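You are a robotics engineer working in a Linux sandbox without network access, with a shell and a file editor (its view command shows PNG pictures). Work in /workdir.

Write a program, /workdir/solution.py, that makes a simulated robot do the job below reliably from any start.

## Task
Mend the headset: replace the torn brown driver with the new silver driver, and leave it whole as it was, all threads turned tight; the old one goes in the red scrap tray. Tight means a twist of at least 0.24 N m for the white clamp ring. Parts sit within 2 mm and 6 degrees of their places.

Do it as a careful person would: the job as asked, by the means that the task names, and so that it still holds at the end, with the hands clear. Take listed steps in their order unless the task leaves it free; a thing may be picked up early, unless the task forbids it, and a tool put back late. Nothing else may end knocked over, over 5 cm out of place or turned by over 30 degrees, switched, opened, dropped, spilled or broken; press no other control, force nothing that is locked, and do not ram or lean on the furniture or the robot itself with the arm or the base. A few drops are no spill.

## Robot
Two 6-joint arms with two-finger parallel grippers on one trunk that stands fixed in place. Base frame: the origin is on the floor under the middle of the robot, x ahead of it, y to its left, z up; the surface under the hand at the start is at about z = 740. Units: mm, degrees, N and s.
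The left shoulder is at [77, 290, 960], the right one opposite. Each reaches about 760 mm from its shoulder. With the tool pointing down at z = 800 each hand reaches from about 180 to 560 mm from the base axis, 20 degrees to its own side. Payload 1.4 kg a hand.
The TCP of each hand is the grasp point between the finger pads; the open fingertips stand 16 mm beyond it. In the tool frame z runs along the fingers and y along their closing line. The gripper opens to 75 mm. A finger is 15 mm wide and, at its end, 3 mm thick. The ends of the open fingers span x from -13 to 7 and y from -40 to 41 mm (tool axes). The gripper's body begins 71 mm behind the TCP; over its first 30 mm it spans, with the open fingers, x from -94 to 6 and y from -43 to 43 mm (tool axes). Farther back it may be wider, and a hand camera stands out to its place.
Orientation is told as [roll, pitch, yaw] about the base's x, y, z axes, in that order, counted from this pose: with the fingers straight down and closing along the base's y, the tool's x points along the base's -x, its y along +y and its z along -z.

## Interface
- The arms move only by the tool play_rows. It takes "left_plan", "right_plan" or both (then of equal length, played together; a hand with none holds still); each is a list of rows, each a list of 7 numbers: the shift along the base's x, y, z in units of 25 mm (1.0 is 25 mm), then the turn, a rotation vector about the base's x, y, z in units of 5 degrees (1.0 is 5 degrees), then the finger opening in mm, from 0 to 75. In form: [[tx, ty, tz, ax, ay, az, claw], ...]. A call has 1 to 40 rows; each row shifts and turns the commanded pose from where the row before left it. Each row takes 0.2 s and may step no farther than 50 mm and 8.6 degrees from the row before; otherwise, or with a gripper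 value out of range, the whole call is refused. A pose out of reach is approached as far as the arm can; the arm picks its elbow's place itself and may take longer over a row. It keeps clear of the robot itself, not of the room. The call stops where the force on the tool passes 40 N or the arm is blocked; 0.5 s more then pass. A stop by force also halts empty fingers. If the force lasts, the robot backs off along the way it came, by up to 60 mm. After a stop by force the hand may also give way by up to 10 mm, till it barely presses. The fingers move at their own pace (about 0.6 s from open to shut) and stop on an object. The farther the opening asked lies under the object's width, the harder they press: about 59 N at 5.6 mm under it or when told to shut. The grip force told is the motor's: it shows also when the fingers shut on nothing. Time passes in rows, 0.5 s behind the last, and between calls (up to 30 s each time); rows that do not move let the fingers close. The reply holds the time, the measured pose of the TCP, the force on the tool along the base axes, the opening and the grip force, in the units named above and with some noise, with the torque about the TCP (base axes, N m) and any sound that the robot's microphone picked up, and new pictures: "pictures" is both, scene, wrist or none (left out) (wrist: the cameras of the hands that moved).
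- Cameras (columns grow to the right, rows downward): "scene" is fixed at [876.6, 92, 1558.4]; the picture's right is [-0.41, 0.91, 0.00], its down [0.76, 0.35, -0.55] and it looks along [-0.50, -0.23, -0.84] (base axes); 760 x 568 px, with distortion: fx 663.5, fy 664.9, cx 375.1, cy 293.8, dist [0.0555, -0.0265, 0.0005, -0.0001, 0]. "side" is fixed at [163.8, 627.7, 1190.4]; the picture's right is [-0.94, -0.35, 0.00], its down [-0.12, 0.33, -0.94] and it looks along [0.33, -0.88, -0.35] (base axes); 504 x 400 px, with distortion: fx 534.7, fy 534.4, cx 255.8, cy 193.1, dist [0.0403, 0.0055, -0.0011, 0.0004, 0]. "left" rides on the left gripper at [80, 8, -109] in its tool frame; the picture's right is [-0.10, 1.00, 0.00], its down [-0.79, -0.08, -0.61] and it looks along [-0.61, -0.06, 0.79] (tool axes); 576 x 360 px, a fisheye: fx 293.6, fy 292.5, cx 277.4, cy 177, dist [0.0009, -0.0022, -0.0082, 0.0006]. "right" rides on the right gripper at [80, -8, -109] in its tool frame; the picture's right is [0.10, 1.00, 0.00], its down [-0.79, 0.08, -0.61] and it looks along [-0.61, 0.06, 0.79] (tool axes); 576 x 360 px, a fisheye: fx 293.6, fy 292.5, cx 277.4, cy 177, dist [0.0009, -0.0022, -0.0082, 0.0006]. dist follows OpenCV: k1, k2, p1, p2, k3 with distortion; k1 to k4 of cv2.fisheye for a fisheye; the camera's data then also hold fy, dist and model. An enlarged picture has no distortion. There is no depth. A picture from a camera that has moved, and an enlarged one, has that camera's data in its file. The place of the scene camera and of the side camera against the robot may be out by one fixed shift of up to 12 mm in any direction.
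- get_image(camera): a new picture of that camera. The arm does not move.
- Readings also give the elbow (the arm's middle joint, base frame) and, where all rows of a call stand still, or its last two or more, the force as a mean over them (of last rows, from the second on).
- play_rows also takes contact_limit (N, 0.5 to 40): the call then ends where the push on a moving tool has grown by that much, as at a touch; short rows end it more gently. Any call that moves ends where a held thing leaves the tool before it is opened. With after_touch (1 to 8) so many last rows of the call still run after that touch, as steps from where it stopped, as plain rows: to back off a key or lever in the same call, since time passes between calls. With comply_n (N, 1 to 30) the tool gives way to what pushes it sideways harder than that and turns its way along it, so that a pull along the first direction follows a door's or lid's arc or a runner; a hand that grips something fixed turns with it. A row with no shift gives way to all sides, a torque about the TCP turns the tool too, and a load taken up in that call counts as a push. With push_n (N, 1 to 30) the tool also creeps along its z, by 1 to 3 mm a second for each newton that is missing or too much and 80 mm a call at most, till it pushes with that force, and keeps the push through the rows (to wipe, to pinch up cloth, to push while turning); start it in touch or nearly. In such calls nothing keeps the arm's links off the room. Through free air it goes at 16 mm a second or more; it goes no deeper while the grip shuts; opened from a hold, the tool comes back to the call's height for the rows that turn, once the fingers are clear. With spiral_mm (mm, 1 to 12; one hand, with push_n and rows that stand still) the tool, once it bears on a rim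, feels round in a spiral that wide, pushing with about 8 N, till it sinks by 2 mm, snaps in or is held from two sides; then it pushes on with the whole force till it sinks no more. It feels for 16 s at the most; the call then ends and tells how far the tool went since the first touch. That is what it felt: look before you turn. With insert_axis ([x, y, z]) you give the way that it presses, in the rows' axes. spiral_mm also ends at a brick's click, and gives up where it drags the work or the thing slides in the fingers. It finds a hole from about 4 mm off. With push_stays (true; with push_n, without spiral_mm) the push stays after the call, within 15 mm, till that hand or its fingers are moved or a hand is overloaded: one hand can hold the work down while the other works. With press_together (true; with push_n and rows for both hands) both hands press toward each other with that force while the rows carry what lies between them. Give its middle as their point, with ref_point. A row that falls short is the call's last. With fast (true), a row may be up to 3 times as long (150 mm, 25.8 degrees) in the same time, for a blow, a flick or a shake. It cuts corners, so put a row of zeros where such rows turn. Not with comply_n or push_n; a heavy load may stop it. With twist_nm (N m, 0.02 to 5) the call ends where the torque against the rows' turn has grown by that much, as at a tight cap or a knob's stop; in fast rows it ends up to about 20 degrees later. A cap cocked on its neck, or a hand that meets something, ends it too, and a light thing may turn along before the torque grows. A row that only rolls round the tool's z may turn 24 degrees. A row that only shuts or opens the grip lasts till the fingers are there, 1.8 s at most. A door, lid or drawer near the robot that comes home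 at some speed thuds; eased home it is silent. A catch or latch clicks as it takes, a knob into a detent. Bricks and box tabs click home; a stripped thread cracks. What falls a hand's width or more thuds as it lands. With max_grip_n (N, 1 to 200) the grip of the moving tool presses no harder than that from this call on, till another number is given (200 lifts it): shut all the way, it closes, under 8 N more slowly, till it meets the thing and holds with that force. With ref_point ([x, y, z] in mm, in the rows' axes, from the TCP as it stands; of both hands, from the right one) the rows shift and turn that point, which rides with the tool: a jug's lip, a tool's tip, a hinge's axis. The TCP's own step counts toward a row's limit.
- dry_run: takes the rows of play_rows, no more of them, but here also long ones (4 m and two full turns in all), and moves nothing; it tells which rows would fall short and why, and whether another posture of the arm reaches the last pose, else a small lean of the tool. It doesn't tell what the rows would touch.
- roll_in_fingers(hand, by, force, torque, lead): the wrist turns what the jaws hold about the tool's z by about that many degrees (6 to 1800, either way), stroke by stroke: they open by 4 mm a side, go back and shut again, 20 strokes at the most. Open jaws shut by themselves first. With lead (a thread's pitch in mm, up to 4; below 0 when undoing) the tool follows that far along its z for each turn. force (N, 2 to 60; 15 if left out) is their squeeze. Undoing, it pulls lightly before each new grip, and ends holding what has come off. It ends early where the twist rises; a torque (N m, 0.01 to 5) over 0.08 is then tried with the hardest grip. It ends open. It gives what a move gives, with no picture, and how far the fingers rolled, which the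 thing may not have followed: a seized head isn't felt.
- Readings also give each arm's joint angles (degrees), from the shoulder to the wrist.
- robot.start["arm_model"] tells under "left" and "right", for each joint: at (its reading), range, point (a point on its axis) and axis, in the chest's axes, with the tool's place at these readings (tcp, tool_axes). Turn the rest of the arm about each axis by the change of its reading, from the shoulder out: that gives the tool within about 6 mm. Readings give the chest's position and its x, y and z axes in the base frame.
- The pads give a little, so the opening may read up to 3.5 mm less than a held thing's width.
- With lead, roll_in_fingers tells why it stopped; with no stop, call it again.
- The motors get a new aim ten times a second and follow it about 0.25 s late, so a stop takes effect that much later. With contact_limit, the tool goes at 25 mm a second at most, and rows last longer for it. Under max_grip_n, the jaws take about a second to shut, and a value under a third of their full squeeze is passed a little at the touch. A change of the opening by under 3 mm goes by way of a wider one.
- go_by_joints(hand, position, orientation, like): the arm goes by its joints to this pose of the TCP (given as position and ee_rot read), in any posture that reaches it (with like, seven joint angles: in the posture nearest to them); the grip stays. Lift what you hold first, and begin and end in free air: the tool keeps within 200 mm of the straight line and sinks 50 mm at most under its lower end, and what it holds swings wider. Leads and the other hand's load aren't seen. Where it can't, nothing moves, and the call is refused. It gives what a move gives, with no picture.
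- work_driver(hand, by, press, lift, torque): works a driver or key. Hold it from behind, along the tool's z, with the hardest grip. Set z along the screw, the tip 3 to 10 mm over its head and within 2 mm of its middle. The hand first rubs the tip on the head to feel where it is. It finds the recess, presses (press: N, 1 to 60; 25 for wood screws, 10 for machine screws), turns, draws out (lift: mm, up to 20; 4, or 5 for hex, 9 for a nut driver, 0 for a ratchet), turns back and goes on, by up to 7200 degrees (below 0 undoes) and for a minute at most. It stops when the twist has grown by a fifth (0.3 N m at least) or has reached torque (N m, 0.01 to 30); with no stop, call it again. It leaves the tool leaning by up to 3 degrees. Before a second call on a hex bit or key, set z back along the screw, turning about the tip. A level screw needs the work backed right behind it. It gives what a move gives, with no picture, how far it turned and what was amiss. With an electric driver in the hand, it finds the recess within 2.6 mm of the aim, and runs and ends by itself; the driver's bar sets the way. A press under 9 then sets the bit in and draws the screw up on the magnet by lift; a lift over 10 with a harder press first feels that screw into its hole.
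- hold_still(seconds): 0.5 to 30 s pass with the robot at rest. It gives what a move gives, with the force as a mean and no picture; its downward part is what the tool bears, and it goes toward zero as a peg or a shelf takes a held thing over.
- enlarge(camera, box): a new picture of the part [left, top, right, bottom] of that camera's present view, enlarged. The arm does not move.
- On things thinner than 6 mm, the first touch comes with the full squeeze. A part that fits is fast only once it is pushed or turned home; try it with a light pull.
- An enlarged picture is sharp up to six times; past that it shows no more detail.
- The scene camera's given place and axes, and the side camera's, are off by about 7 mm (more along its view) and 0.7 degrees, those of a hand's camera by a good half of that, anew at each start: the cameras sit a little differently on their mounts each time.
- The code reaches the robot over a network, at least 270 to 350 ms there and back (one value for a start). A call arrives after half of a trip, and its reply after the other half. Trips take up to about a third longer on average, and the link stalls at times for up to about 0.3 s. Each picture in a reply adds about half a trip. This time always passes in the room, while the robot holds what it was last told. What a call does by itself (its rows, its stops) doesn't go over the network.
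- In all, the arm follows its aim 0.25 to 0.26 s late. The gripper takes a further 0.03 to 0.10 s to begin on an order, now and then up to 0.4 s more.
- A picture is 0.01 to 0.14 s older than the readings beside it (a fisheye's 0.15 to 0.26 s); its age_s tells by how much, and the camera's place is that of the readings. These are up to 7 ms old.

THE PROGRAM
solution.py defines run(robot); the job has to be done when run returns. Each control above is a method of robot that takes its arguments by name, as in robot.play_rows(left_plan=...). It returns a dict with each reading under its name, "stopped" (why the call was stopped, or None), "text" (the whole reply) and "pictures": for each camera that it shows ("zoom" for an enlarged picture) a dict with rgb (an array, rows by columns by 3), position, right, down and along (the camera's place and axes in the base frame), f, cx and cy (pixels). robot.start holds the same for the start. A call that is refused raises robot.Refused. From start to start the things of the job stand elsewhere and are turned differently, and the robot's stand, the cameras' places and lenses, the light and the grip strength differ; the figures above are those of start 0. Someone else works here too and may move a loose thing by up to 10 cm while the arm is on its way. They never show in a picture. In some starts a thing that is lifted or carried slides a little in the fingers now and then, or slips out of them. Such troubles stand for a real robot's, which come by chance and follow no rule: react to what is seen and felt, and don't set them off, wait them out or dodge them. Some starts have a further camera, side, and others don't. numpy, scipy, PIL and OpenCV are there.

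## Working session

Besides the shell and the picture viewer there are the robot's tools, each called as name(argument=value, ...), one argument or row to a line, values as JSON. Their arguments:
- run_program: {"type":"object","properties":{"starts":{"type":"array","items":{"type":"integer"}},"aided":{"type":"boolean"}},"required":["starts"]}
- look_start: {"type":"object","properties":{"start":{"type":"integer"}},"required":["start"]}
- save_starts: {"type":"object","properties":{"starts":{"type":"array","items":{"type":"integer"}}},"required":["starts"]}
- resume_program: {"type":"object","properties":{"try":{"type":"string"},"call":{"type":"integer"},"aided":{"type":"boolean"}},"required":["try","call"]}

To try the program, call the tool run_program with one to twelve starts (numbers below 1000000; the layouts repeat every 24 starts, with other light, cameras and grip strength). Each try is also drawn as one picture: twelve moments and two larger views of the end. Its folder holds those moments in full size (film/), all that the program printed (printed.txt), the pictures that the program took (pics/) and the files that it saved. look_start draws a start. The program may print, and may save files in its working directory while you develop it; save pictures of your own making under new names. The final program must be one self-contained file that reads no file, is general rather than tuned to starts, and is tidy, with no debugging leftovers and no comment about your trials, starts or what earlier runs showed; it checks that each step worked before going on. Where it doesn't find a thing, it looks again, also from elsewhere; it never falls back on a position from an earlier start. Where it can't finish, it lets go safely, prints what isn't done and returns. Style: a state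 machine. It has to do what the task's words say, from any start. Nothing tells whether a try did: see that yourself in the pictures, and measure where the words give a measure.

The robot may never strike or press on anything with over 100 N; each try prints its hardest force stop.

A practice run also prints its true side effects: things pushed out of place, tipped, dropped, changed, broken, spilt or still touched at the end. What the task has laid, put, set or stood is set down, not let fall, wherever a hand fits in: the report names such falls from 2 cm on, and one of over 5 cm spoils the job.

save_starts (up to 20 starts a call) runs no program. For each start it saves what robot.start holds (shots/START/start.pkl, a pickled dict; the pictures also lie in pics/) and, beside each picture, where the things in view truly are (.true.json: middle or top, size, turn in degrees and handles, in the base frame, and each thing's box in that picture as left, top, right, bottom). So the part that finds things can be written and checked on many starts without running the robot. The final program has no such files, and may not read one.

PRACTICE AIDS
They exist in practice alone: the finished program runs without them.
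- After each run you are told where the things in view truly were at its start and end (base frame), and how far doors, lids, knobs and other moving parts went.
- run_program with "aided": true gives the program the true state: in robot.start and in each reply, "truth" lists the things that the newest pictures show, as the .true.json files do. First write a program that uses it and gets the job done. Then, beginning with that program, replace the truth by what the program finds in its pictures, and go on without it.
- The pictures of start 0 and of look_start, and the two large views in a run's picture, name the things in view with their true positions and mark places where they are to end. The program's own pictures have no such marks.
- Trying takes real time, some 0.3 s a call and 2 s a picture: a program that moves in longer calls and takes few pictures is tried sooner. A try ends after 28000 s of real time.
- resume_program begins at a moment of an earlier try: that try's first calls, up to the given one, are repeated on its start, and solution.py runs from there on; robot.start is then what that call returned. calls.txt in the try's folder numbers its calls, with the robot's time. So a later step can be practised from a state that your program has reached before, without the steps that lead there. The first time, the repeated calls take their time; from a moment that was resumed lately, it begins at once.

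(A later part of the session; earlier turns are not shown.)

```bash
cd /workdir/dev; cat src/b_hand.py
```

```text
# ---------------------------------------------------------------- the hands

TIP = np.array([1.5, 0.0, 14.5])
FULL_OPENING = 75.0
LEAST_TILT = 12

# Corners of one finger in tool axes, with y counted from its gripping face.
FINGER_CORNERS = np.array([[6.99, 0, 14.68], [-4.14, 0, 14.46], [7.04, 2.83, 14.0], [7.24, 7.5, -12.94],
                           [7.59, 16.02, -34.02], [-28.53, 0, -14.37], [8, 24, -54], [-62, 0, -54]])
FINGER_EDGES = [(4, 3), (3, 2), (0, 1), (1, 5)]


def finger(side, opening):
    return (FINGER_CORNERS + [0, opening / 2, 0]) * [1, side, 1]


def fit_fingers(views, opening, change, windows):
    """How the camera must be nudged, in tool axes, for the fingers' edges to match these views."""
    points, directions, sides = [], [], []
    for side in (-1, 1):
        corners = finger(side, opening)
        for a, b in FINGER_EDGES:
            length = np.linalg.norm(corners[b] - corners[a])
            for share in np.linspace(0.1, 0.9, int(length)):
                points.append(corners[a] + share * (corners[b] - corners[a]))
                directions.append((corners[b] - corners[a]) / length)
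                sides.append([side])
    points, directions = np.array(points), np.array(directions)
    greys = [cv2.GaussianBlur(view.rgb.astype(np.float32).mean(2), (0, 0), 0.6) for view in views]
    doubt = np.array([0.17, 0.17, 0.17, 5, 5, 5])
    for window in windows:
        edges = []
        for view, grey in zip(views, greys):
            scale = view.focal[0] / 300
            pixels, _, normals = line_normals(view.nudged(change), points, directions)
            normals = normals * sides
            offsets = np.arange(-window * scale, window * scale + 0.01, 0.25)
            across = pixels[:, None] + offsets[:, None] * normals[:, None]
            peak = (sample(grey, across + 0.75 * normals[:, None]) - sample(grey, across - 0.75 * normals[:, None])).argmax(1)
            seen = pixels + offsets[peak, None] * normals
            inside, outside = sample(grey, seen - 3 * normals), sample(grey, seen + 3 * normals)
            found = (peak > 0) & (peak < len(offsets) - 1) & (inside > 0) & (outside > 1.8 * inside)
            edges.append((view, points[found], seen[found], normals[found] / scale ** 0.5))

        def residuals(change):
            misses = [((view.nudged(change).project(p) - seen) * normals).sum(1) for view, p, seen, normals in edges]
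            return np.r_[robust(np.concatenate(misses) / (0.15 * window)), change / doubt]

        change = least_squares(residuals, change, x_scale=[0.5, 0.5, 0.5, 1, 1, 1]).x
    return change


class Hand:
    """One arm, steered by the middle of its finger ends (the tip) in the mat's frame."""

    def __init__(self, robot, name, heard):
        self.robot, self.name, self.heard = robot, name, heard
        self.kinematics = Kinematics(robot.start, name)
        self.read(robot.start)
        self.aim_tcp, self.aim_tool = self.tcp, self.tool
        self.claw = FULL_OPENING
        self.grip = None
        self.reach_known = {}
        self.view = View(robot.start["pictures"][name])
        self.mat_colour = self.view.mat_colour
        self.mount_axes = self.tool.T @ self.view.axes
        self.mount_place = self.tool.T @ (self.view.position - self.tcp)

    def read(self, reply):
        self.tcp = np.array(reply[f"{self.name}_position"], float)
        self.tool = Rotation.from_euler("xyz", reply[f"{self.name}_ee_rot"], degrees=True).as_matrix() @ FINGERS_DOWN
        self.joints = [float(angle) for angle in reply[f"{self.name}_joint angles"]]
        self.twist = float(reply[f"{self.name}_wrist_torque"][2])
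        self.opening = float(reply[f"{self.name}_gripper_width"])
        self.listen(reply)

    def listen(self, reply):
        self.heard += str(reply.get("heard", "")).replace(",", " ").split()

    def set_mat(self, axes, origin):
        """Take the mat's pose in the base frame; looks correct what follows from it."""
        self.mat_axes, self.mat_origin = axes, origin
        self.axes_fix, self.tip_fix = axes.T, -axes.T @ origin

    def correct(self, tip, axes):
        """Take this as the true pose that goes with the present readings."""
        self.axes_fix, self.tip_fix = axes @ self.tool.T, tip - self.mat_axes.T @ self.read_tip

    @property
    def read_tip(self):
        return self.tcp + self.tool @ TIP

    @property
    def tip(self):
        return self.mat_axes.T @ self.read_tip + self.tip_fix

    @property
    def axes(self):
        return self.axes_fix @ self.tool

    @property
    def yaw(self):
        return heading(self.axes[:, 1]) - 90

    @property
    def ahead(self):
        """The level direction at right angles to the fingers' closing line."""
        return np.cross(self.axes[:, 1], UP)

    @property
    def pivot(self):
        """Where the arm's first axis stands."""
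        return self.mat_axes.T @ (self.kinematics.points[0] - self.mat_origin)

    def outward(self, place):
        """The heading in which the arm reaches out to a place."""
        return heading(at(place, 0) - self.pivot)

    def reaches(self, tip, yaw, tilt, headroom=60):
        tool = self.mat_axes @ attitude(yaw, tilt)
        tcp = self.mat_axes @ tip + self.mat_origin - tool @ TIP
        return all(self.kinematics.reaches(tcp + lift * UP, tool) for lift in (0, headroom))

    def reaches_out(self, place, tilt):
        """Whether the arm can work at a place with the tool leaning straight outward."""
        key = (round(apart(place, self.pivot) / 8), round(place[2] / 15), round(tilt))
        if key not in self.reach_known:
            self.reach_known[key] = self.reaches(place, self.outward(place), tilt)
        return self.reach_known[key]

    def least_tilt(self, place):
        return next((tilt for tilt in range(LEAST_TILT, 46, 2) if self.reaches_out(place, tilt)), np.inf)

    # -- seeing

    def calibrate(self):
        """Find how the camera sits on its mount from the fingers' outlines."""
        wide = self.view.posed(self.mount_axes, self.mount_place)
        change = fit_fingers([wide], self.opening, np.zeros(6), (20, 12, 6, 3, 2))
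        ends = [wide.nudged(change).project([2, side * (self.opening / 2 + 3), -3]) for side in (-1, 1)]
        close = [self.enlarge(end, 55).posed(self.mount_axes, self.mount_place) for end in ends]
        mounted = wide.nudged(fit_fingers(close, self.opening, change, (2, 1, 1)))
        self.mount_axes, self.mount_place = mounted.axes, mounted.position

    def enlarge(self, pixel, half):
        height, width = self.view.rgb.shape[:2]
        half = int(np.clip(half, 48, height // 2 - 1))
        x, y = np.clip(pixel, half, [width - half, height - half]).astype(int).tolist()
        reply = self.robot.enlarge(camera=self.name, box=[x - half, y - half, x + half, y + half])
        self.listen(reply)
        return View(reply["pictures"]["zoom"], self.mat_colour)

    def as_mounted(self, view):
        """The view at the camera's present pose, with the fingers marked as hiding what is behind."""
        view = view.posed(self.axes @ self.mount_axes, self.tip + self.axes @ (self.mount_place - TIP))
        view.clear = np.ones_like(view.light)
        for side in (-1, 1):
            view.hide(self.tip + (finger(side, self.opening) - TIP) @ self.axes.T)
        view.clear = cv2.erode(view.clear, np.ones((5, 5)))
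        return view

    def localise(self, view, doubt=28):
        """Correct the hand's pose by the mat in this view; tells whether that worked."""
        guess = self.as_mounted(view)
        fits = [fit_mat_grid(guess, (24, 12, 6, 3, 2))]
        if guess.position[2] > 230 or fits[0][1] < 80:
            fits.append(fit_mat_grid(fit_mat_outline(guess), (8, 5, 3, 2)))
        self.view = guess
        for fitted, agreeing in sorted(fits, key=lambda fit: -fit[1]):
            axes = fitted.axes @ self.mount_axes.T
            tip = fitted.position - axes @ (self.mount_place - TIP)
            if agreeing >= 40 and np.linalg.norm(tip - self.tip) < doubt:
                self.correct(tip, axes)
                self.view = fitted
                return True
        return False

    def look(self):
        reply = self.play([np.zeros(6)], pictures="wrist")
        return self.localise(View(reply["pictures"][self.name], self.mat_colour))

    def zoom(self, point, radius):
        """An enlarged view of so many mm round a point, from the pose of the last look."""
        return self.as_mounted(self.enlarge(self.view.project(point), radius * self.view.pixels_per_mm(point)))

    # -- moving

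    def play(self, steps, **options):
        """Play steps (shift in mm and turn in degrees, base axes) with the present claw order."""
        rows = [[*(step[:3] / 25).tolist(), *(step[3:] / 5).tolist(), float(self.claw)] for step in steps]
        reply = self.robot.play_rows(**{f"{self.name}_plan": rows}, **options)
        self.read(reply)
        if reply["stopped"] or "out of reach" in reply["text"]:
            self.regain_aim()
            raise Setback(f"the {self.name} arm was stopped: {reply['stopped'] or 'out of reach'}")
        return reply

    def regain_aim(self):
        """After a stop the commanded pose is unknown: command the pose that is read."""
        self.aim_tcp, self.aim_tool = self.tcp, self.tool
        angles = Rotation.from_matrix(self.tool @ FINGERS_DOWN).as_euler("xyz", degrees=True)
        try:
            self.read(self.robot.go_by_joints(hand=self.name, position=self.tcp.tolist(),
                                              orientation=angles.tolist(), like=self.joints))
        except self.robot.Refused:
            pass

    def nudge(self, shift, turn=(0, 0, 0), pace=20, rest=0):
        """Shift the commanded tip and turn the tool about it (mat axes), at pace mm a row at most."""
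        shift, turn = self.mat_axes @ np.asarray(shift, float), self.axes_fix.T @ np.asarray(turn, float)
        count = int(max(1, np.ceil(np.linalg.norm(shift) / pace), np.ceil(np.linalg.norm(turn) / 6)))
        steps = []
        for _ in range(count):
            tool = rotation(turn / count) @ self.aim_tool
            step = shift / count + (self.aim_tool - tool) @ TIP
            steps.append(np.r_[step, turn / count])
            self.aim_tcp, self.aim_tool = self.aim_tcp + step, tool
        steps += [np.zeros(6)] * rest
        for first in range(0, len(steps), 40):
            self.play(steps[first:first + 40])

    @property
    def lag(self):
        """How far the tip is read from where it is commanded."""
        return self.mat_axes.T @ (self.read_tip - self.aim_tcp - self.aim_tool @ TIP)

    def move(self, tip, axes, pace=20):
        """Command a pose outright; joint friction leaves the tip up to a centimetre off it."""
        self.nudge(tip - self.tip + self.lag, rotation_vector(axes @ (self.axes_fix @ self.aim_tool).T), pace, rest=1)

    def relax(self):
        """Take back most of a command that lies under the hand, so that it neither pushes nor creeps."""
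        if self.lag[2] > 2:
            self.nudge(0.75 * self.lag, 0.75 * self.axes_fix @ rotation_vector(self.tool @ self.aim_tool.T))

    def ease_up(self, distance, until=lambda: False):
        """Rise by this much and little more."""
        height = self.tip[2] + distance
        for _ in range(15):
            if self.tip[2] < height and not until():
                self.nudge(np.clip(height - self.tip[2], 2, 5) * UP, pace=3)

    def rise_to(self, z, pace=10):
        for _ in range(5):
            if self.tip[2] > z - 2:
                return
            self.nudge(max(z - self.tip[2] + self.lag[2] + 6, 4) * UP, pace=pace)
        raise Setback(f"the {self.name} hand does not come up")

    def hover(self, tip, axes, clearance):
        """Travel with the tip over the height clearance, come down to this pose and look."""
        height = max(tip[2] + 16, clearance + 10)
        self.rise_to(clearance)
        self.move(at(tip, height), axes)
        self.nudge((tip[2] - 7 - height) * UP, pace=11, rest=1)
        if not self.look():
            self.nudge(15 * UP, rest=1)
            if not self.look():
                raise Setback(f"the {self.name} hand does not see the mat's grid")

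    def align(self, goal, axes):
        """Bring the tip over the goal and the tool to these axes."""
        for _ in range(4):
            miss, turn = at(goal - self.tip, 0), rotation_vector(axes @ self.axes.T)
            if apart(miss) < 2 and np.linalg.norm(turn[:2]) < 1.2 and abs(turn[2]) < 4:
                break
            self.nudge(0.8 * miss, 0.9 * turn, rest=1)

    def descend(self, goal, above=0.0, stall=12.0):
        """Step down to so far above the goal, steering sideways; False if something is in the way.

        Short steps, all downward, keep the joints' friction on one side, so that the tip lands
        within about a millimetre.
        """
        unanswered = 0.0
        for _ in range(40):
            miss, height = goal - self.tip, self.tip[2]
            left = -miss[2] - above
            if left < (0.6 if above == 0 else 1.5):
                return True
            if unanswered > max(stall, min(1.5 * left, 14)):
                break
            step = min(np.clip(0.35 * -miss[2], 2, 7), 0.8 * left)
            self.nudge([*np.clip(0.5 * miss[:2], -2, 2), -step])
            unanswered = unanswered + step if height - self.tip[2] < min(0.5, 0.3 * step) else 0.0
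        return False

    def centre(self, goal, tolerance):
        """Correct sideways until a look shows the tip over the goal."""
        for _ in range(4):
            if apart(goal, self.tip) < tolerance:
                return True
            for _ in range(4):
                self.nudge(at(np.clip(0.6 * (goal - self.tip), -2.5, 2.5), 0))
                if apart(goal, self.tip) < 0.7 * tolerance:
                    break
            self.look()
        return apart(goal, self.tip) < tolerance

    def open(self, width):
        self.claw = width
        self.play([np.zeros(6)] * 4)

    def shut(self, force):
        self.claw = 0
        self.play([np.zeros(6)] * 9, max_grip_n=force)
```

```bash
cd /workdir/dev; cat src/c_parts.py
```

```text
# ---------------------------------------------------------------- the parts

def warm(view):
    return np.minimum(view.warmth, 1.0)


def bright(view):
    return view.light


def dark(view):
    return -view.light


def white(view):
    return view.light - 1.5 * np.abs(view.warmth - 0.5)


@dataclass(frozen=True)
class Edge:
    """Where one of some colour measures drops as one leaves a round part.

    The edge is the silhouette of some circles (radius, height under the top), or of the hole they
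    enclose, between two angles counted from the side that faces the camera.
    """
    measures: tuple
    circles: tuple
    arc: tuple = (0, 180)
    hole: bool = False

    def drop(self, view, inside, outside):
        images = [view.measured(measure) for measure in self.measures]
        return np.max([sample(image, inside) - sample(image, outside) for image in images], axis=0)


@dataclass(frozen=True)
class Looks:
    """A part's edges and the colour of a circle on its top; fine edges, if any, serve from close by."""
    edges: tuple
    face_radius: float
    face_warmth: tuple
    face_light: tuple
    fine_edges: tuple = ()


@dataclass(frozen=True, eq=False)
class Part:
    name: str
    radius: float
    height: float
    seat: float      # height of its top when it sits in the cup
    entry: float     # from this far above its seat on, it may meet the cup
    width: float     # what the fingers read when they hold it
    opening: float   # finger opening to go round it
    depth: float     # how far under its top the tip goes
    force: float
    looks: Looks
    aside: float = 0.0   # the grip's distance from its axis


def rounding(radius, side):
    """Circles that make up the rounded top of the pad."""
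    return tuple((radius + side * 9.5 * np.sin(a), 9.5 * (np.cos(a) - 1)) for a in np.radians(range(0, 91, 10)))


PAD = Part("ear pad", radius=47.3, height=31.5, seat=57.7, entry=10, width=18.3, opening=36, depth=11, force=25, aside=38,
           looks=Looks((Edge((warm, dark), rounding(37.75, 1), (85, 180)),
                        Edge((bright,), ((46.75, -21.2),), (0, 50)),
                        Edge((warm, dark), rounding(38.3, -1), (0, 60), hole=True)),
                       37.5, (0.2, 0.8), (-0.7, 0.7)))
RING = Part("clamp ring", radius=27, height=15, seat=42.0, entry=11, width=52.6, opening=66, depth=8, force=30,
            looks=Looks((Edge((white,), ((26.9, -0.4), (27.1, -15.2))),
                         Edge((white,), ((17.5, -0.2), (17.6, -1.8)), hole=True)),
                        22.0, (0.25, 0.75), (-0.2, 1.3)))
GRILLE = Part("grille", radius=22.5, height=5.9, seat=39.9, entry=7.5, width=43.6, opening=58, depth=3.6, force=15,
              looks=Looks((Edge((warm,), ((22.05, 0.2),), (90, 180)), Edge((bright,), ((22.27, -0.75),), (0, 80))),
                          19.0, (0.8, 1.9), (-0.1, 1.3)))
OLD_DRIVER = Part("torn driver", radius=20, height=16, seat=38.7, entry=6, width=38.8, opening=54, depth=3.6, force=12,
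                  looks=Looks((Edge((warm,), ((18.35, 0.3),), (0, 90)), Edge((warm,), ((18.6, -0.35),), (90, 180))),
                              16.0, (0.65, 1.6), (-2.6, 0.45)))
NEW_DRIVER = Part("new driver", radius=20, height=16, seat=38.7, entry=6, width=38.8, opening=54, depth=3.8, force=12,
                  looks=Looks((Edge((bright,), ((17.95, 0.4),), (0, 90)), Edge((bright,), ((18.15, -0.35),), (90, 180)),
                               Edge((dark,), ((19.5, 0.3), (19.7, -8.1)))),
                              12.5, (0.15, 0.8), (-0.3, 1.3),
                              (Edge((bright,), ((18.27, -0.35),), (90, 180)), Edge((dark,), ((8.95, -1.3),), (0, 70)),
                               Edge((bright,), ((8.95, -1.3),), (115, 180)))))
DRIVERS = (OLD_DRIVER, NEW_DRIVER)


@dataclass
class Sighting:
    """A part as seen: the middle of its top, its axis, and the line of sight to it.

    The distance along the line of sight is the least certain, so what is known of the part's place
    is used to fix it.
    """
    top: np.ndarray
    axis: np.ndarray
    ray: np.ndarray
    quality: float

    def __post_init__(self):
        self.ray = self.ray / np.linalg.norm(self.ray)

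    def at_height(self, z):
        return self.top + self.ray * (z - self.top[2]) / self.ray[2]

    def over(self, place):
        """The point of the line of sight that lies nearest to the vertical through a place."""
        return self.top + self.ray * ((place - self.top)[:2] @ self.ray[:2]) / (self.ray[:2] @ self.ray[:2])

    @property
    def lean(self):
        return float(np.degrees(np.arccos(min(1.0, self.axis[2]))))


def edge_points(edge, view, top, axes=np.eye(3)):
    """Points on an edge, in the part's axes, and the directions that lead off the part in the view."""
    camera = axes.T @ (view.position - top)
    angles = np.arange(edge.arc[0] + 2.5, edge.arc[1], 5)
    angles = np.radians(heading(camera) + np.r_[angles, -angles])
    outward = np.c_[np.cos(angles), np.sin(angles), 0 * angles]
    points = np.array([radius * outward + z * UP for radius, z in edge.circles])
    across = np.cross(np.cross(UP, outward), camera - points.mean(0))
    across *= (-1 if edge.hole else 1) / np.linalg.norm(across, axis=1, keepdims=True)
    return points[(points * across).sum(2).argmax(0), np.arange(len(angles))], across


def face_matches(view, looks, top, axes=np.eye(3)):
    pixels = view.project(top + looks.face_radius * CIRCLE @ axes.T)
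    pixels = pixels[sample(view.clear, pixels) > 0.9]
    warmth, light = sample(view.warmth, pixels), sample(view.light, pixels)
    fitting = ((looks.face_warmth[0] < warmth) & (warmth < looks.face_warmth[1])
               & (looks.face_light[0] < light) & (light < looks.face_light[1]))
    return len(pixels) >= 12 and fitting.mean() > 0.65


def scan(view, edges, middle, reach, step):
    """The place within reach of middle, at its height, where these edges stand out best."""
    offsets = np.arange(-reach, reach + 0.01, step)
    tops = (middle + plane_points(offsets, offsets, 0)).reshape(-1, 1, 3)
    votes = []
    for edge in edges:
        points, across = (rows[::2] for rows in edge_points(edge, view, middle))
        inside, outside = [view.project(tops + points + side * 0.7 * step * across) for side in (-1, 1)]
        shown = sample(view.clear, inside) * sample(view.clear, outside)
        votes.append(np.clip(edge.drop(view, inside, outside) / 0.35, -0.5, 1) * shown)
    score = np.hstack(votes).mean(1)
    return score.max(), tops[score.argmax(), 0]


def fit_part(view, part, guess, reach=9.0):
    """The part, with its top within reach of the guess, or None."""
    if part is GRILLE:
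        return fit_grille(view, guess, reach)
    fine_edges = part.looks.fine_edges if np.linalg.norm(guess - view.position) < 200 else ()
    top = scan(view, part.looks.edges + fine_edges, guess, reach, 1.5)[1]
    doubt = np.array([20, 20, 4, 8, 8])
    blur = max(0.3, 1.2 / view.pixels_per_mm(top))

    def pose(change):
        return top + change[:3], rotation([change[3], change[4], 0])

    change, quality = np.zeros(5), 0.0
    for window in (3.0, 2.0, 1.0, 1.0):
        place, axes = pose(change)
        window += blur
        offsets = np.linspace(-window, window, 41)
        rows, shown = [], 0
        for edge in fine_edges or part.looks.edges:
            points, across = edge_points(edge, view, place, axes)
            pixels, steps, _ = line_normals(view, place + points @ axes.T, across @ axes.T)
            line = pixels[:, None] + offsets[:, None] * steps[:, None]
            drop = edge.drop(view, line - blur * steps[:, None], line + blur * steps[:, None])
            weights = np.maximum(drop - 0.8 * drop.max(1, keepdims=True), 0) + 1e-9
            weights *= np.abs(offsets - offsets[drop.argmax(1), None]) < 1.5 * blur
            seen = pixels + (weights @ offsets / weights.sum(1))[:, None] * steps
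            clear = sample(view.clear, line).min(1) > 0.9
            shown += clear.sum()
            rows.append(np.c_[points, seen, steps / (steps ** 2).sum(1, keepdims=True)][clear & (drop.max(1) > 0.1)])
        rows = np.vstack(rows)
        if len(rows) < 20:
            return None

        def residuals(change):
            place, axes = pose(change)
            misses = ((view.project(place + rows[:, :3] @ axes.T) - rows[:, 3:5]) * rows[:, 5:]).sum(1)
            return np.r_[robust(misses / (0.25 * window)), change / doubt]

        fit = least_squares(residuals, change, max_nfev=25)
        change, quality = fit.x, (np.abs(fit.fun[:-5]) < 1).sum() / shown
    place, axes = pose(change)
    if quality < 0.42 or not face_matches(view, part.looks, place, axes):
        return None
    return Sighting(place, axes[:, 2], place - view.position, quality)


def round_marks(view, mask, z, radii, roundness):
    """Middles of the mask's round patches, taken to lie at height z, with a radius in this range."""
    marks = []
    for outline in cv2.findContours(mask.astype(np.uint8), cv2.RETR_LIST, cv2.CHAIN_APPROX_NONE)[0]:
        rim = view.on_plane(outline[:, 0], z)
        middle = (rim.max(0) + rim.min(0)) / 2
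        spokes = np.linalg.norm(rim - middle, axis=1)
        if len(rim) >= 12 and radii[0] < spokes.mean() < radii[1] and spokes.std() < roundness * spokes.mean():
            marks.append(middle)
    return np.reshape(marks, (-1, 3))


GRILLE_HOLES = np.vstack([np.zeros(3), 6.43 * CIRCLE[::6], 12.66 * CIRCLE[::3]])


def fit_grille(view, guess, reach):
    """The grille from the pattern of its holes, or None."""
    face = cv2.medianBlur(view.rgb, int(10 * view.pixels_per_mm(guess)) | 1)
    unlike = np.abs(np.log((cv2.GaussianBlur(view.rgb, (0, 0), 1) + 8.0) / (face + 8.0))).max(2) > 0.2
    holes = round_marks(view, unlike, guess[2], (1.1, 3.0), 0.2)
    middles = [hole for hole in holes if apart(hole, guess) < reach + 5]
    if len(holes) < 12 or not middles:
        return None

    def misses(pose):
        points = pose[:3] + GRILLE_HOLES @ (rotation([*pose[3:5], 0]) @ rotation(pose[5] * UP)).T
        gaps = view.on_plane(view.project(points), guess[2])[:, None, :2] - holes[:, :2]
        return gaps[np.arange(len(points)), np.linalg.norm(gaps, axis=2).argmin(1)].ravel()

    poses = sorted(([*middle, 0, 0, turn] for middle in middles for turn in range(0, 60, 6)),
                   key=lambda pose: np.abs(misses(np.array(pose))).sum())
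    fit = min((least_squares(misses, pose, loss="cauchy", f_scale=0.3) for pose in poses[:4]), key=lambda fit: fit.cost)
    quality = np.mean(np.hypot(fit.fun[::2], fit.fun[1::2]) < 0.4)
    return Sighting(fit.x[:3], rotation([*fit.x[3:5], 0])[:, 2], fit.x[:3] - view.position, quality) if quality > 0.6 else None


def search(view, part, z):
    """Places all over the mat and round it where the part may lie with its top at z, best first."""
    found = []
    for middle in plane_points(np.arange(-175, 176, 50), np.arange(-425, 426, 50), z).reshape(-1, 3):
        pixels = view.project(middle + plane_points(*[np.arange(-30, 31, 6)] * 2, 0))
        if sample((view.clear > 0) & ~view.mat, pixels).mean() > 0.04:
            found.append(scan(view, part.looks.edges, middle, 25, 2.5))
    places = []
    for score, top in sorted(found, key=lambda entry: -entry[0]):
        if score > 0.25 and face_matches(view, part.looks, top) and all(apart(top, other) > 15 for other in places):
            places.append(top)
    return places


DOT_CIRCLE, DOT_HEIGHT, DOT_COUNT = 32.0, 25.6, 12


def fit_cup(view, guess):
    """The cup's axis from the white dots on its baffle, with z = how far it is lifted; or None."""
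    grey = cv2.GaussianBlur(view.rgb.astype(np.float32).mean(2), (0, 0), 1)
    size = int(7 * view.pixels_per_mm(at(guess, DOT_HEIGHT))) | 1
    around = cv2.morphologyEx(grey, cv2.MORPH_OPEN, cv2.getStructuringElement(cv2.MORPH_ELLIPSE, (size, size)))
    peak = cv2.dilate(grey, np.ones((size // 2, size // 2)))
    marks = round_marks(view, (grey > 1.5 * around + 8) & (grey > (peak + around) / 2), DOT_HEIGHT, (1.6, 2.9), 0.12)
    dots = np.array([mark for mark in marks if 22 < apart(mark, guess) < 44])
    if len(dots) < 4:
        return None
    middle = least_squares(lambda m: np.linalg.norm(dots[:, :2] - m, axis=1) - DOT_CIRCLE, guess[:2], loss="soft_l1").x
    angles = np.arctan2(dots[:, 1] - middle[1], dots[:, 0] - middle[0])
    pitch = 2 * np.pi / DOT_COUNT
    phase = np.angle(np.exp(1j * DOT_COUNT * angles).sum()) / DOT_COUNT
    angles = np.round((angles - phase) / pitch) * pitch

    def residuals(x):
        ring = DOT_CIRCLE * np.c_[np.cos(angles + x[3]), np.sin(angles + x[3]), 0 * angles]
        return (view.on_plane(view.project(x[:3] + DOT_HEIGHT * UP + ring), DOT_HEIGHT) - dots)[:, :2].ravel()

    fit = least_squares(residuals, [*middle, 0, phase], loss="soft_l1", f_scale=0.2, x_scale=[1, 1, 1, 0.03])
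    return fit.x[:3] if np.median(np.abs(fit.fun)) < 0.4 else None


TRAY_HALF, TRAY_HEIGHT, TRAY_FLOOR = np.array([55.0, 42.5]), 22.0, 4.0


def red(view):
    logs = np.log(cv2.GaussianBlur(view.rgb.astype(np.float32), (0, 0), 1) + 4)
    return (view.warmth > 0.75) & (logs[..., 0] - 2 * logs[..., 1] + logs[..., 2] > 0.25)


def tray_is_filled(view, tray):
    """Whether a driver's top, which is not red, shows in the middle of the tray."""
    points = (tray + plane_points(*[np.arange(-36, 37, 2)] * 2, TRAY_HEIGHT - 2)).reshape(-1, 3)
    points = points[np.linalg.norm(points[:, :2] - tray[:2], axis=1) < 36]
    return sample(~red(view) & (view.clear > 0), view.project(points)).mean() > 0.15


def find_tray(view):
    """The middle of the red tray, or None.  Its footprint is red both at its foot and at its rim."""
    votes = np.where(red(view), 1.0, -1.0) * view.clear

    def evidence(points):
        return np.min([sample(votes, view.project(points + z * UP)) for z in (1, TRAY_HEIGHT - 1)], axis=0)

    middle = np.zeros(3)
    for reach, cell in ((520, 8), (110, 2.5)):
        score, _, middle = best_rectangle(evidence, TRAY_HALF - 2, middle, reach, cell)
    return middle if score > 0.3 else None
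```

```bash
cd /workdir/dev; sed -n 1,420p src/d_job.py
```

```text
# ---------------------------------------------------------------- room on the mat

class Room:
    """A map of the free space over the mat: what the bare mat was seen through."""

    CELL = 4
    POINTS = plane_points(np.arange(-156, 157, CELL), np.arange(-396, 397, CELL), 0)
    LAYERS = POINTS + np.arange(0, 25, CELL)[:, None, None, None] * UP

    def __init__(self):
        self.free = np.zeros(self.LAYERS.shape[:3], bool)

    def near(self, place, radius):
        return np.linalg.norm(self.POINTS[..., :2] - place[:2], axis=-1) < radius

    def add(self, view):
        self.free |= sample(view.bare, view.project(self.LAYERS)) > 0.9

    def renew(self, views):
        """Believe these views, wherever they reach, over what was seen before."""
        for view in views:
            self.free &= sample(cv2.erode(view.clear, np.ones((5, 5))), view.project(self.LAYERS)) < 0.9
        for view in views:
            self.add(view)

    def revise(self, view, place, radius):
        """Take whatever this view shows on the ground round a place as an obstacle."""
        pixels = view.project(self.POINTS)
        self.free[0] &= ~(self.near(place, radius) & (sample((view.clear > 0) & ~view.mat, pixels) > 0.9))

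    def mark(self, place, radius, free):
        self.free[:, self.near(place, radius)] = free

    def clearances(self):
        blocked = (~self.free.all(0)).astype(np.uint8)
        blocked &= cv2.boxFilter(blocked, -1, (3, 3), normalize=False) > 1
        return self.CELL * cv2.distanceTransform(np.pad(1 - blocked, 1), cv2.DIST_L2, 5)[1:-1, 1:-1]

    def clearance(self, place):
        return float(sample(self.clearances(), self.cells(place[None]))[0])

    def cells(self, points):
        return (points[..., 1::-1] + MAT_HALF[::-1]) / self.CELL

    def crowding(self, points):
        """The share of these points that lies on something other than the mat or the table."""
        return float(sample(~self.free.all(0), self.cells(points)).mean())

    def spot(self, radius, cost, allowed):
        """The allowed place with this much room that costs least; more room counts in its favour."""
        places, clearances = self.POINTS[::2, ::2].reshape(-1, 3), self.clearances()[::2, ::2].ravel()
        costs = [cost(place) - 4 * min(room, radius + 15) if room >= radius else np.inf
                 for place, room in zip(places, clearances)]
        for index in np.argsort(costs)[:np.isfinite(costs).sum()]:
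            if allowed(places[index]):
                return places[index]
        raise Setback("there is no free spot within reach")


# ---------------------------------------------------------------- picking and placing

TRAVEL_HEIGHT = 68
REST_HEIGHT = 215
HEADSET_HEIGHT = 34
THREAD_RISE = 3.5
THREAD_TURN = 765
RING_HOLE = 17.5
PRY_OPENING = 42
MOST_SEATING_TILT = 20
TIGHT_TWIST = 0.5


@dataclass
class Grip:
    """A part in the fingers: its top from the tip in tool axes, as it is and as the camera puts it."""
    part: Part
    tilt: float
    offset: np.ndarray
    seen_offset: np.ndarray


class Bench:
    """The two hands, what is known of the things on the mat, and the skills to move them."""

    def __init__(self, robot):
        self.robot = robot
        self.heard = []
        self.hands = [Hand(robot, name, self.heard) for name in ("left", "right")]
        self.located = False
        self.worker, self.helper = self.hands
        self.room = Room()
        self.cup = self.nest = None
        self.tilt = LEAST_TILT
        self.places = {}

    # -- looking

    def locate_hands(self):
        """Find the mat, and each hand's true pose over it."""
        left, right = self.hands
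        axes, origin = find_mat([View(self.robot.get_image(camera=name)["pictures"][name])
                                 for name in ("scene", "left", "right")])
        for hand in self.hands:
            hand.set_mat(axes, origin)
            hand.calibrate()
            if not hand.localise(hand.view, doubt=80):
                raise Setback(f"the {hand.name} hand does not see the mat's grid")
            self.room.add(hand.view)
        axes = rotation([0, 0, heading(left.read_tip - right.read_tip) - heading(left.tip - right.tip)])
        origin = np.mean([hand.read_tip - axes @ hand.tip for hand in self.hands], axis=0)
        for hand in self.hands:
            pose = hand.tip, hand.axes
            hand.set_mat(axes, origin)
            hand.correct(*pose)
        self.located = True

    def rest(self, hand):
        """Draw a hand back, up and to its own side, from where it overlooks the mat."""
        ahead, inward = heading(hand.mat_axes[0]), hand.outward((0, 0))
        for yaw in np.linspace(ahead, inward, 12):
            tip = at(hand.pivot + 240 * rotation([0, 0, yaw])[:, 0], REST_HEIGHT)
            if abs(tip[1]) < MAT_HALF[1] - 55 and tip[0] < 40:
                break
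        if np.linalg.norm(tip - hand.tip) > 25:
            hand.rise_to(TRAVEL_HEIGHT)
            hand.claw = FULL_OPENING
            hand.move(tip, attitude(np.clip(heading(-tip), yaw - 30, yaw + 30), LEAST_TILT), pace=25)

    def other(self, hand):
        return self.hands[hand is self.hands[0]]

    def survey(self):
        """Map the bare mat anew from both hands' rest poses."""
        for hand in self.hands:
            self.rest(hand)
        self.room.renew([hand.view for hand in self.hands if hand.look()])

    def overviews(self, hint):
        """Look from one place after another, nearest to the hint first; yields the hand that looks."""
        for hand in sorted(self.hands, key=lambda hand: apart(hand.pivot, hint)):
            self.rest(hand)
            if hand.look():
                yield hand
        targets = plane_points([-60, 90], [-300, -150, 0, 150, 300], 0).reshape(-1, 3)
        for target in sorted(targets, key=lambda target: apart(target, hint)):
            hand = min(self.hands, key=lambda hand: apart(hand.pivot, target))
            yaw = hand.outward(target)
            tip = at(hand.pivot + min(apart(hand.pivot, target) - 90, 400) * rotation([0, 0, yaw])[:, 0], 140)
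            if hand.reaches(tip, yaw, LEAST_TILT, headroom=0):
                self.rest(self.other(hand))
                hand.move(tip, attitude(yaw, LEAST_TILT))
                if hand.look():
                    yield hand

    @staticmethod
    def spy(hand, part, z):
        """The part's top, if the hand's last view shows it anywhere at about this height."""
        for place in search(hand.view, part, z)[:3]:
            seen = fit_part(hand.zoom(place, part.radius + 25), part, place)
            if seen and abs(seen.top[2] - z) < 20:
                return seen.at_height(z)
        return None

    def find(self, part):
        """Where a loose part lies: where it was last seen, or else by a search."""
        top, sure = self.places.get(part, (np.zeros(3), False))
        if not sure:
            views = (self.spy(hand, part, part.height) for hand in self.overviews(top))
            top = next((top for top in views if top is not None), None)
            if top is None:
                raise Setback(f"the {part.name} is not to be seen")
            self.places[part] = top, True
        return top

    def find_tray(self):
        for hand in self.overviews(self.helper.pivot):
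            tray = find_tray(hand.view)
            if tray is not None:
                return tray
        raise Setback("the scrap tray is not to be seen")

    def see_cup(self, hand):
        """Zoom in on the cup and take its axis anew if its dots show; gives the view and its lift."""
        view = hand.zoom(at(self.cup, 38), 52)
        cup = fit_cup(view, self.cup)
        if cup is None:
            return view, None
        self.cup = at(cup, 0)
        return view, cup[2]

    def see_on_cup(self, hand, part):
        view = hand.zoom(at(self.cup, 48), 62) if part is PAD else self.see_cup(hand)[0]
        return fit_part(view, part, at(self.cup, part.seat + 1))

    @staticmethod
    def see_held(hand, grip, most_lean=4.5):
        """Follow a part that has slid in the fingers; one that has tipped is gripped anew."""
        top = hand.tip + hand.axes @ grip.offset
        seen = fit_part(hand.zoom(top - 4 * UP, grip.part.radius + 12), grip.part, top)
        if seen is None or seen.lean > most_lean:
            raise Setback(f"the {grip.part.name} does not sit level in the fingers")
        slide = seen.top - hand.tip - hand.axes @ grip.seen_offset
        if np.linalg.norm(np.cross(slide, seen.ray)) > 0.5 or np.linalg.norm(slide) > 3:
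            grip.offset = grip.offset + hand.axes.T @ slide
            grip.seen_offset = grip.seen_offset + hand.axes.T @ slide

    # -- gripping

    @staticmethod
    def grip_point(part, top, axes, depth):
        """Where the tip goes; a little past the axis, as a leaning finger is lowest at its near corner."""
        ahead = np.cross(axes[:, 1], UP)
        return top + part.aside * axes[:, 1] + 1.5 * ahead - depth * UP

    def close_on(self, hand, part, see, axes, tilt, depth, tolerance):
        """From a hover, go down round the part that see() finds and shut on it."""
        goal = self.grip_point(part, see(), axes, depth)
        hand.align(goal, axes)
        hand.descend(goal, above=depth + 9)
        hand.look()
        top = see()
        goal = self.grip_point(part, top, axes, depth)
        hand.descend(goal, above=depth + 3.5)
        if not hand.centre(goal, tolerance):
            raise Setback(f"the fingers do not come over the {part.name}")
        hand.descend(goal, stall=3)
        if hand.tip[2] > top[2] - 0.5 * depth or apart(hand.tip, goal) > 3.5:
            raise Setback(f"the fingers do not get round the {part.name}")
        hand.relax()
        hand.shut(part.force)
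        if abs(hand.opening - part.width) > 2.5:
            raise Setback(f"the fingers read {hand.opening:.1f} mm on the {part.name}")
        hand.look()
        seen = fit_part(hand.zoom(top - 4 * UP, part.radius + 12), part, top)
        if seen is None:
            raise Setback(f"the {part.name} has moved in the fingers")
        offsets = [hand.axes.T @ (point - hand.tip) for point in (seen.at_height(top[2]), seen.top)]
        return Grip(part, tilt, *offsets)

    def free_yaw(self, hand, part, top, tilt):
        """The heading, within reach, at which the fingers have the most room round a part."""
        self.room.mark(top, part.radius + 4, True)
        half = part.opening / 2
        prints = np.vstack([plane_points(range(-10, 23, 4), part.aside + side * (half + np.arange(0, 10, 3)), 0)
                            for side in (-1, 1)])
        outward = hand.outward(top)

        def cost(turn):
            return 200 * self.room.crowding(top + prints @ rotation([0, 0, outward + turn]).T) + abs(turn) / 3

        turns = sorted(range(-75, 76, 15), key=cost)
        return outward + next((turn for turn in turns if hand.reaches(top, outward + turn, tilt, 40)), 0)

    def pick_up(self, hand, part, tilt, depth):
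        """Take a loose part from where it lies."""
        self.rest(self.other(hand))
        top = self.find(part)

        def see():
            guess = self.places[part][0]
            seen = fit_part(hand.zoom(guess - 4 * UP, part.radius + 18), part, guess, reach=12)
            if seen is None:
                moved = self.spy(hand, part, part.height)
                self.places[part] = (guess, False) if moved is None else (moved, True)
                raise Setback(f"the {part.name} is no longer where it was")
            self.places[part] = seen.at_height(part.height + ground(guess)), True
            return self.places[part][0]

        hand.claw = part.opening
        yaw = hand.outward(top)
        hand.hover(self.grip_point(part, top, attitude(yaw, tilt), -30), attitude(yaw, tilt), TRAVEL_HEIGHT)
        top = see()
        self.room.add(hand.view)
        best = self.free_yaw(hand, part, top, tilt)
        axes = attitude(best, tilt)
        if abs(best - yaw) > 5:
            hand.hover(self.grip_point(part, top, axes, -30), axes, 0)
        hand.grip = self.close_on(hand, part, see, axes, tilt, depth, tolerance=2.5)

    def hover_over_cup(self, part, yaw=0, aside=0.0):
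        hand = self.worker
        self.rest(self.helper)
        axes = attitude(hand.outward(self.cup) + yaw, self.tilt)
        clearance = TRAVEL_HEIGHT if apart(hand.tip, self.cup) > 15 else part.seat + 10
        hand.hover(at(self.cup, part.seat + 24) + aside * axes[:, 1], axes, clearance)
        return axes

    @property
    def pad_fast(self):
        """The pad pops when it comes loose and snaps when it goes home."""
        return next((sound == "snap" for sound in self.heard[::-1] if sound in ("pop", "snap")), True)

    def pry_pad(self):
        """Lever the pad out of its snap, which holds more than the headset weighs.

        One fingertip stands inside the clamp ring and keeps the cup down.  The other finger grips
        the pad's outside and lifts it as the hand rolls towards the headband.
        """
        hand = self.worker
        hand.claw = PRY_OPENING
        side = np.sign(self.cup @ attitude(hand.outward(self.cup), 0)[:, 1])
        aside = side * (PAD.radius + RING_HOLE) / 2
        axes = self.hover_over_cup(PAD, aside=aside)
        seen = self.see_on_cup(hand, PAD)
        if seen is None:
            raise Setback("the ear pad is not on the cup")
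        self.cup = at(seen.top, 0)
        self.nest = self.cup if self.nest is None else self.nest
        if seen.top[2] > PAD.seat + 3:
            return
        goal = at(self.cup, GRILLE.seat) + aside * axes[:, 1] + 4 * hand.ahead
        hand.align(goal, axes)
        hand.descend(goal, above=PAD.seat + 3 - GRILLE.seat)
        hand.look()
        hand.centre(goal, 2)
        hand.descend(goal, stall=4)
        if hand.tip[2] > RING.seat + 2:
            raise Setback("the fingers do not get round the ear pad")
        hand.nudge(-12 * UP, pace=4)
        hand.shut(200)
        for _ in range(4):
            was_fast = self.pad_fast
            hand.nudge(np.zeros(3), 5 * side * hand.ahead, rest=1)
            if not was_fast or hand.opening < PAD.width + 4:
                break
        hand.open(PRY_OPENING)
        hand.rise_to(PAD.seat + 8, pace=6)

    def cup_stays(self, hand, part):
        """Whether the cup has stayed in its nest now that the part is lifted."""
        hand.look()
        view, lift = self.see_cup(hand)
        if part is not PAD:
            return lift is not None and lift < 1.5
        far_side = at(self.cup, RING.seat) + 22 * CIRCLE[[-2, -1, 0, 1, 2]] @ rotation([0, 0, heading(self.cup - view.position)]).T
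        pixels = view.project(far_side)
        return bool(np.median(sample(view.warmth, pixels)) < 0.75 and np.median(sample(view.light, pixels)) > -0.3)

    def take_off(self, part):
        """Lift a part off the cup; None if it is not there, False if it does not come."""
        hand, was_loose = self.worker, not self.pad_fast
        hand.claw = 45 if part in DRIVERS else part.opening
        axes = self.hover_over_cup(part, aside=part.aside)
        sightings = [self.see_on_cup(hand, part)]
        if sightings[0] is None:
            return None

        def see():
            seen = sightings.pop() if sightings else self.see_on_cup(hand, part)
            if seen is None:
                raise Setback(f"the {part.name} is out of sight")
            if part is PAD:
                self.cup = at(seen.top, 0)
            seated = part is not PAD and seen.lean < 4 and apart(seen.at_height(part.seat), self.cup) < 1.5
            return seen.at_height(part.seat) if seated else seen.top

        def snapped():
            return part is PAD and was_loose and self.pad_fast

        grip = self.close_on(hand, part, see, axes, self.tilt, part.depth, tolerance=1.2 if part in DRIVERS else 2.5)
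        self.places[part] = self.cup, False
        gripped = hand.tip
        if part is PAD:
            hand.nudge(2 * UP, -3 * hand.ahead)
        hand.ease_up(7 if part is PAD else 4, until=snapped)
        if not snapped() and self.cup_stays(hand, part):
            hand.grip = grip
            return True
        if part is PAD:
            hand.look()
            self.see_held(hand, grip, most_lean=20)
            gripped = at(self.nest, PAD.seat) - axes @ grip.offset
            hand.align(gripped, axes)
            hand.centre(gripped, 1.5)
        hand.descend(gripped - 2 * UP, stall=20)
        self.let_go(hand, part.opening, part.seat + 14)
        return False

    @staticmethod
    def let_go(hand, opening, height):
        hand.relax()
        hand.grip = None
        hand.open(min(opening, FULL_OPENING))
        hand.rise_to(height, pace=6)

    # -- carrying

    @staticmethod
    def carry(hand, top, yaw, over, above=22):
        """Bring the held part over the place for its top, passing over things of this height."""
        grip = hand.grip
        axes = attitude(yaw, grip.tilt)
        offset = axes @ grip.offset
        hand.hover(top - offset + above * UP, axes, over + 8 + grip.part.height - offset[2])
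        if abs(hand.opening - grip.part.width) > 4:
            raise Setback(f"the {grip.part.name} has slipped")
        return axes

    @staticmethod
    def hide_held(hand):
        part, top = hand.grip.part, hand.tip + hand.axes @ hand.grip.offset
        hand.view.hide(np.vstack([top + (part.radius + 4) * CIRCLE + z * UP for z in (3, -part.height - 3)]))

    def lower_and_release(self, hand, top, axes):
        """Stand the held part where its top is to be and let go of it."""
        part = hand.grip.part
        goal = top - axes @ hand.grip.offset
        hand.align(goal, axes)
        hand.descend(goal, above=9)
        hand.look()
        hand.descend(goal - 0.5 * UP, stall=4)
        if hand.tip[2] > goal[2] + 6:
            self.room.mark(top, part.radius, False)
            raise Setback(f"something lies under the {part.name}")
        self.places[part] = at(hand.tip + hand.axes @ hand.grip.offset, top[2]), True
        self.room.mark(top, part.radius + 3, False)
        self.let_go(hand, part.opening - 2, top[2] + 18)

    def put_down(self, hand, cost, allowed=lambda place: True):
```

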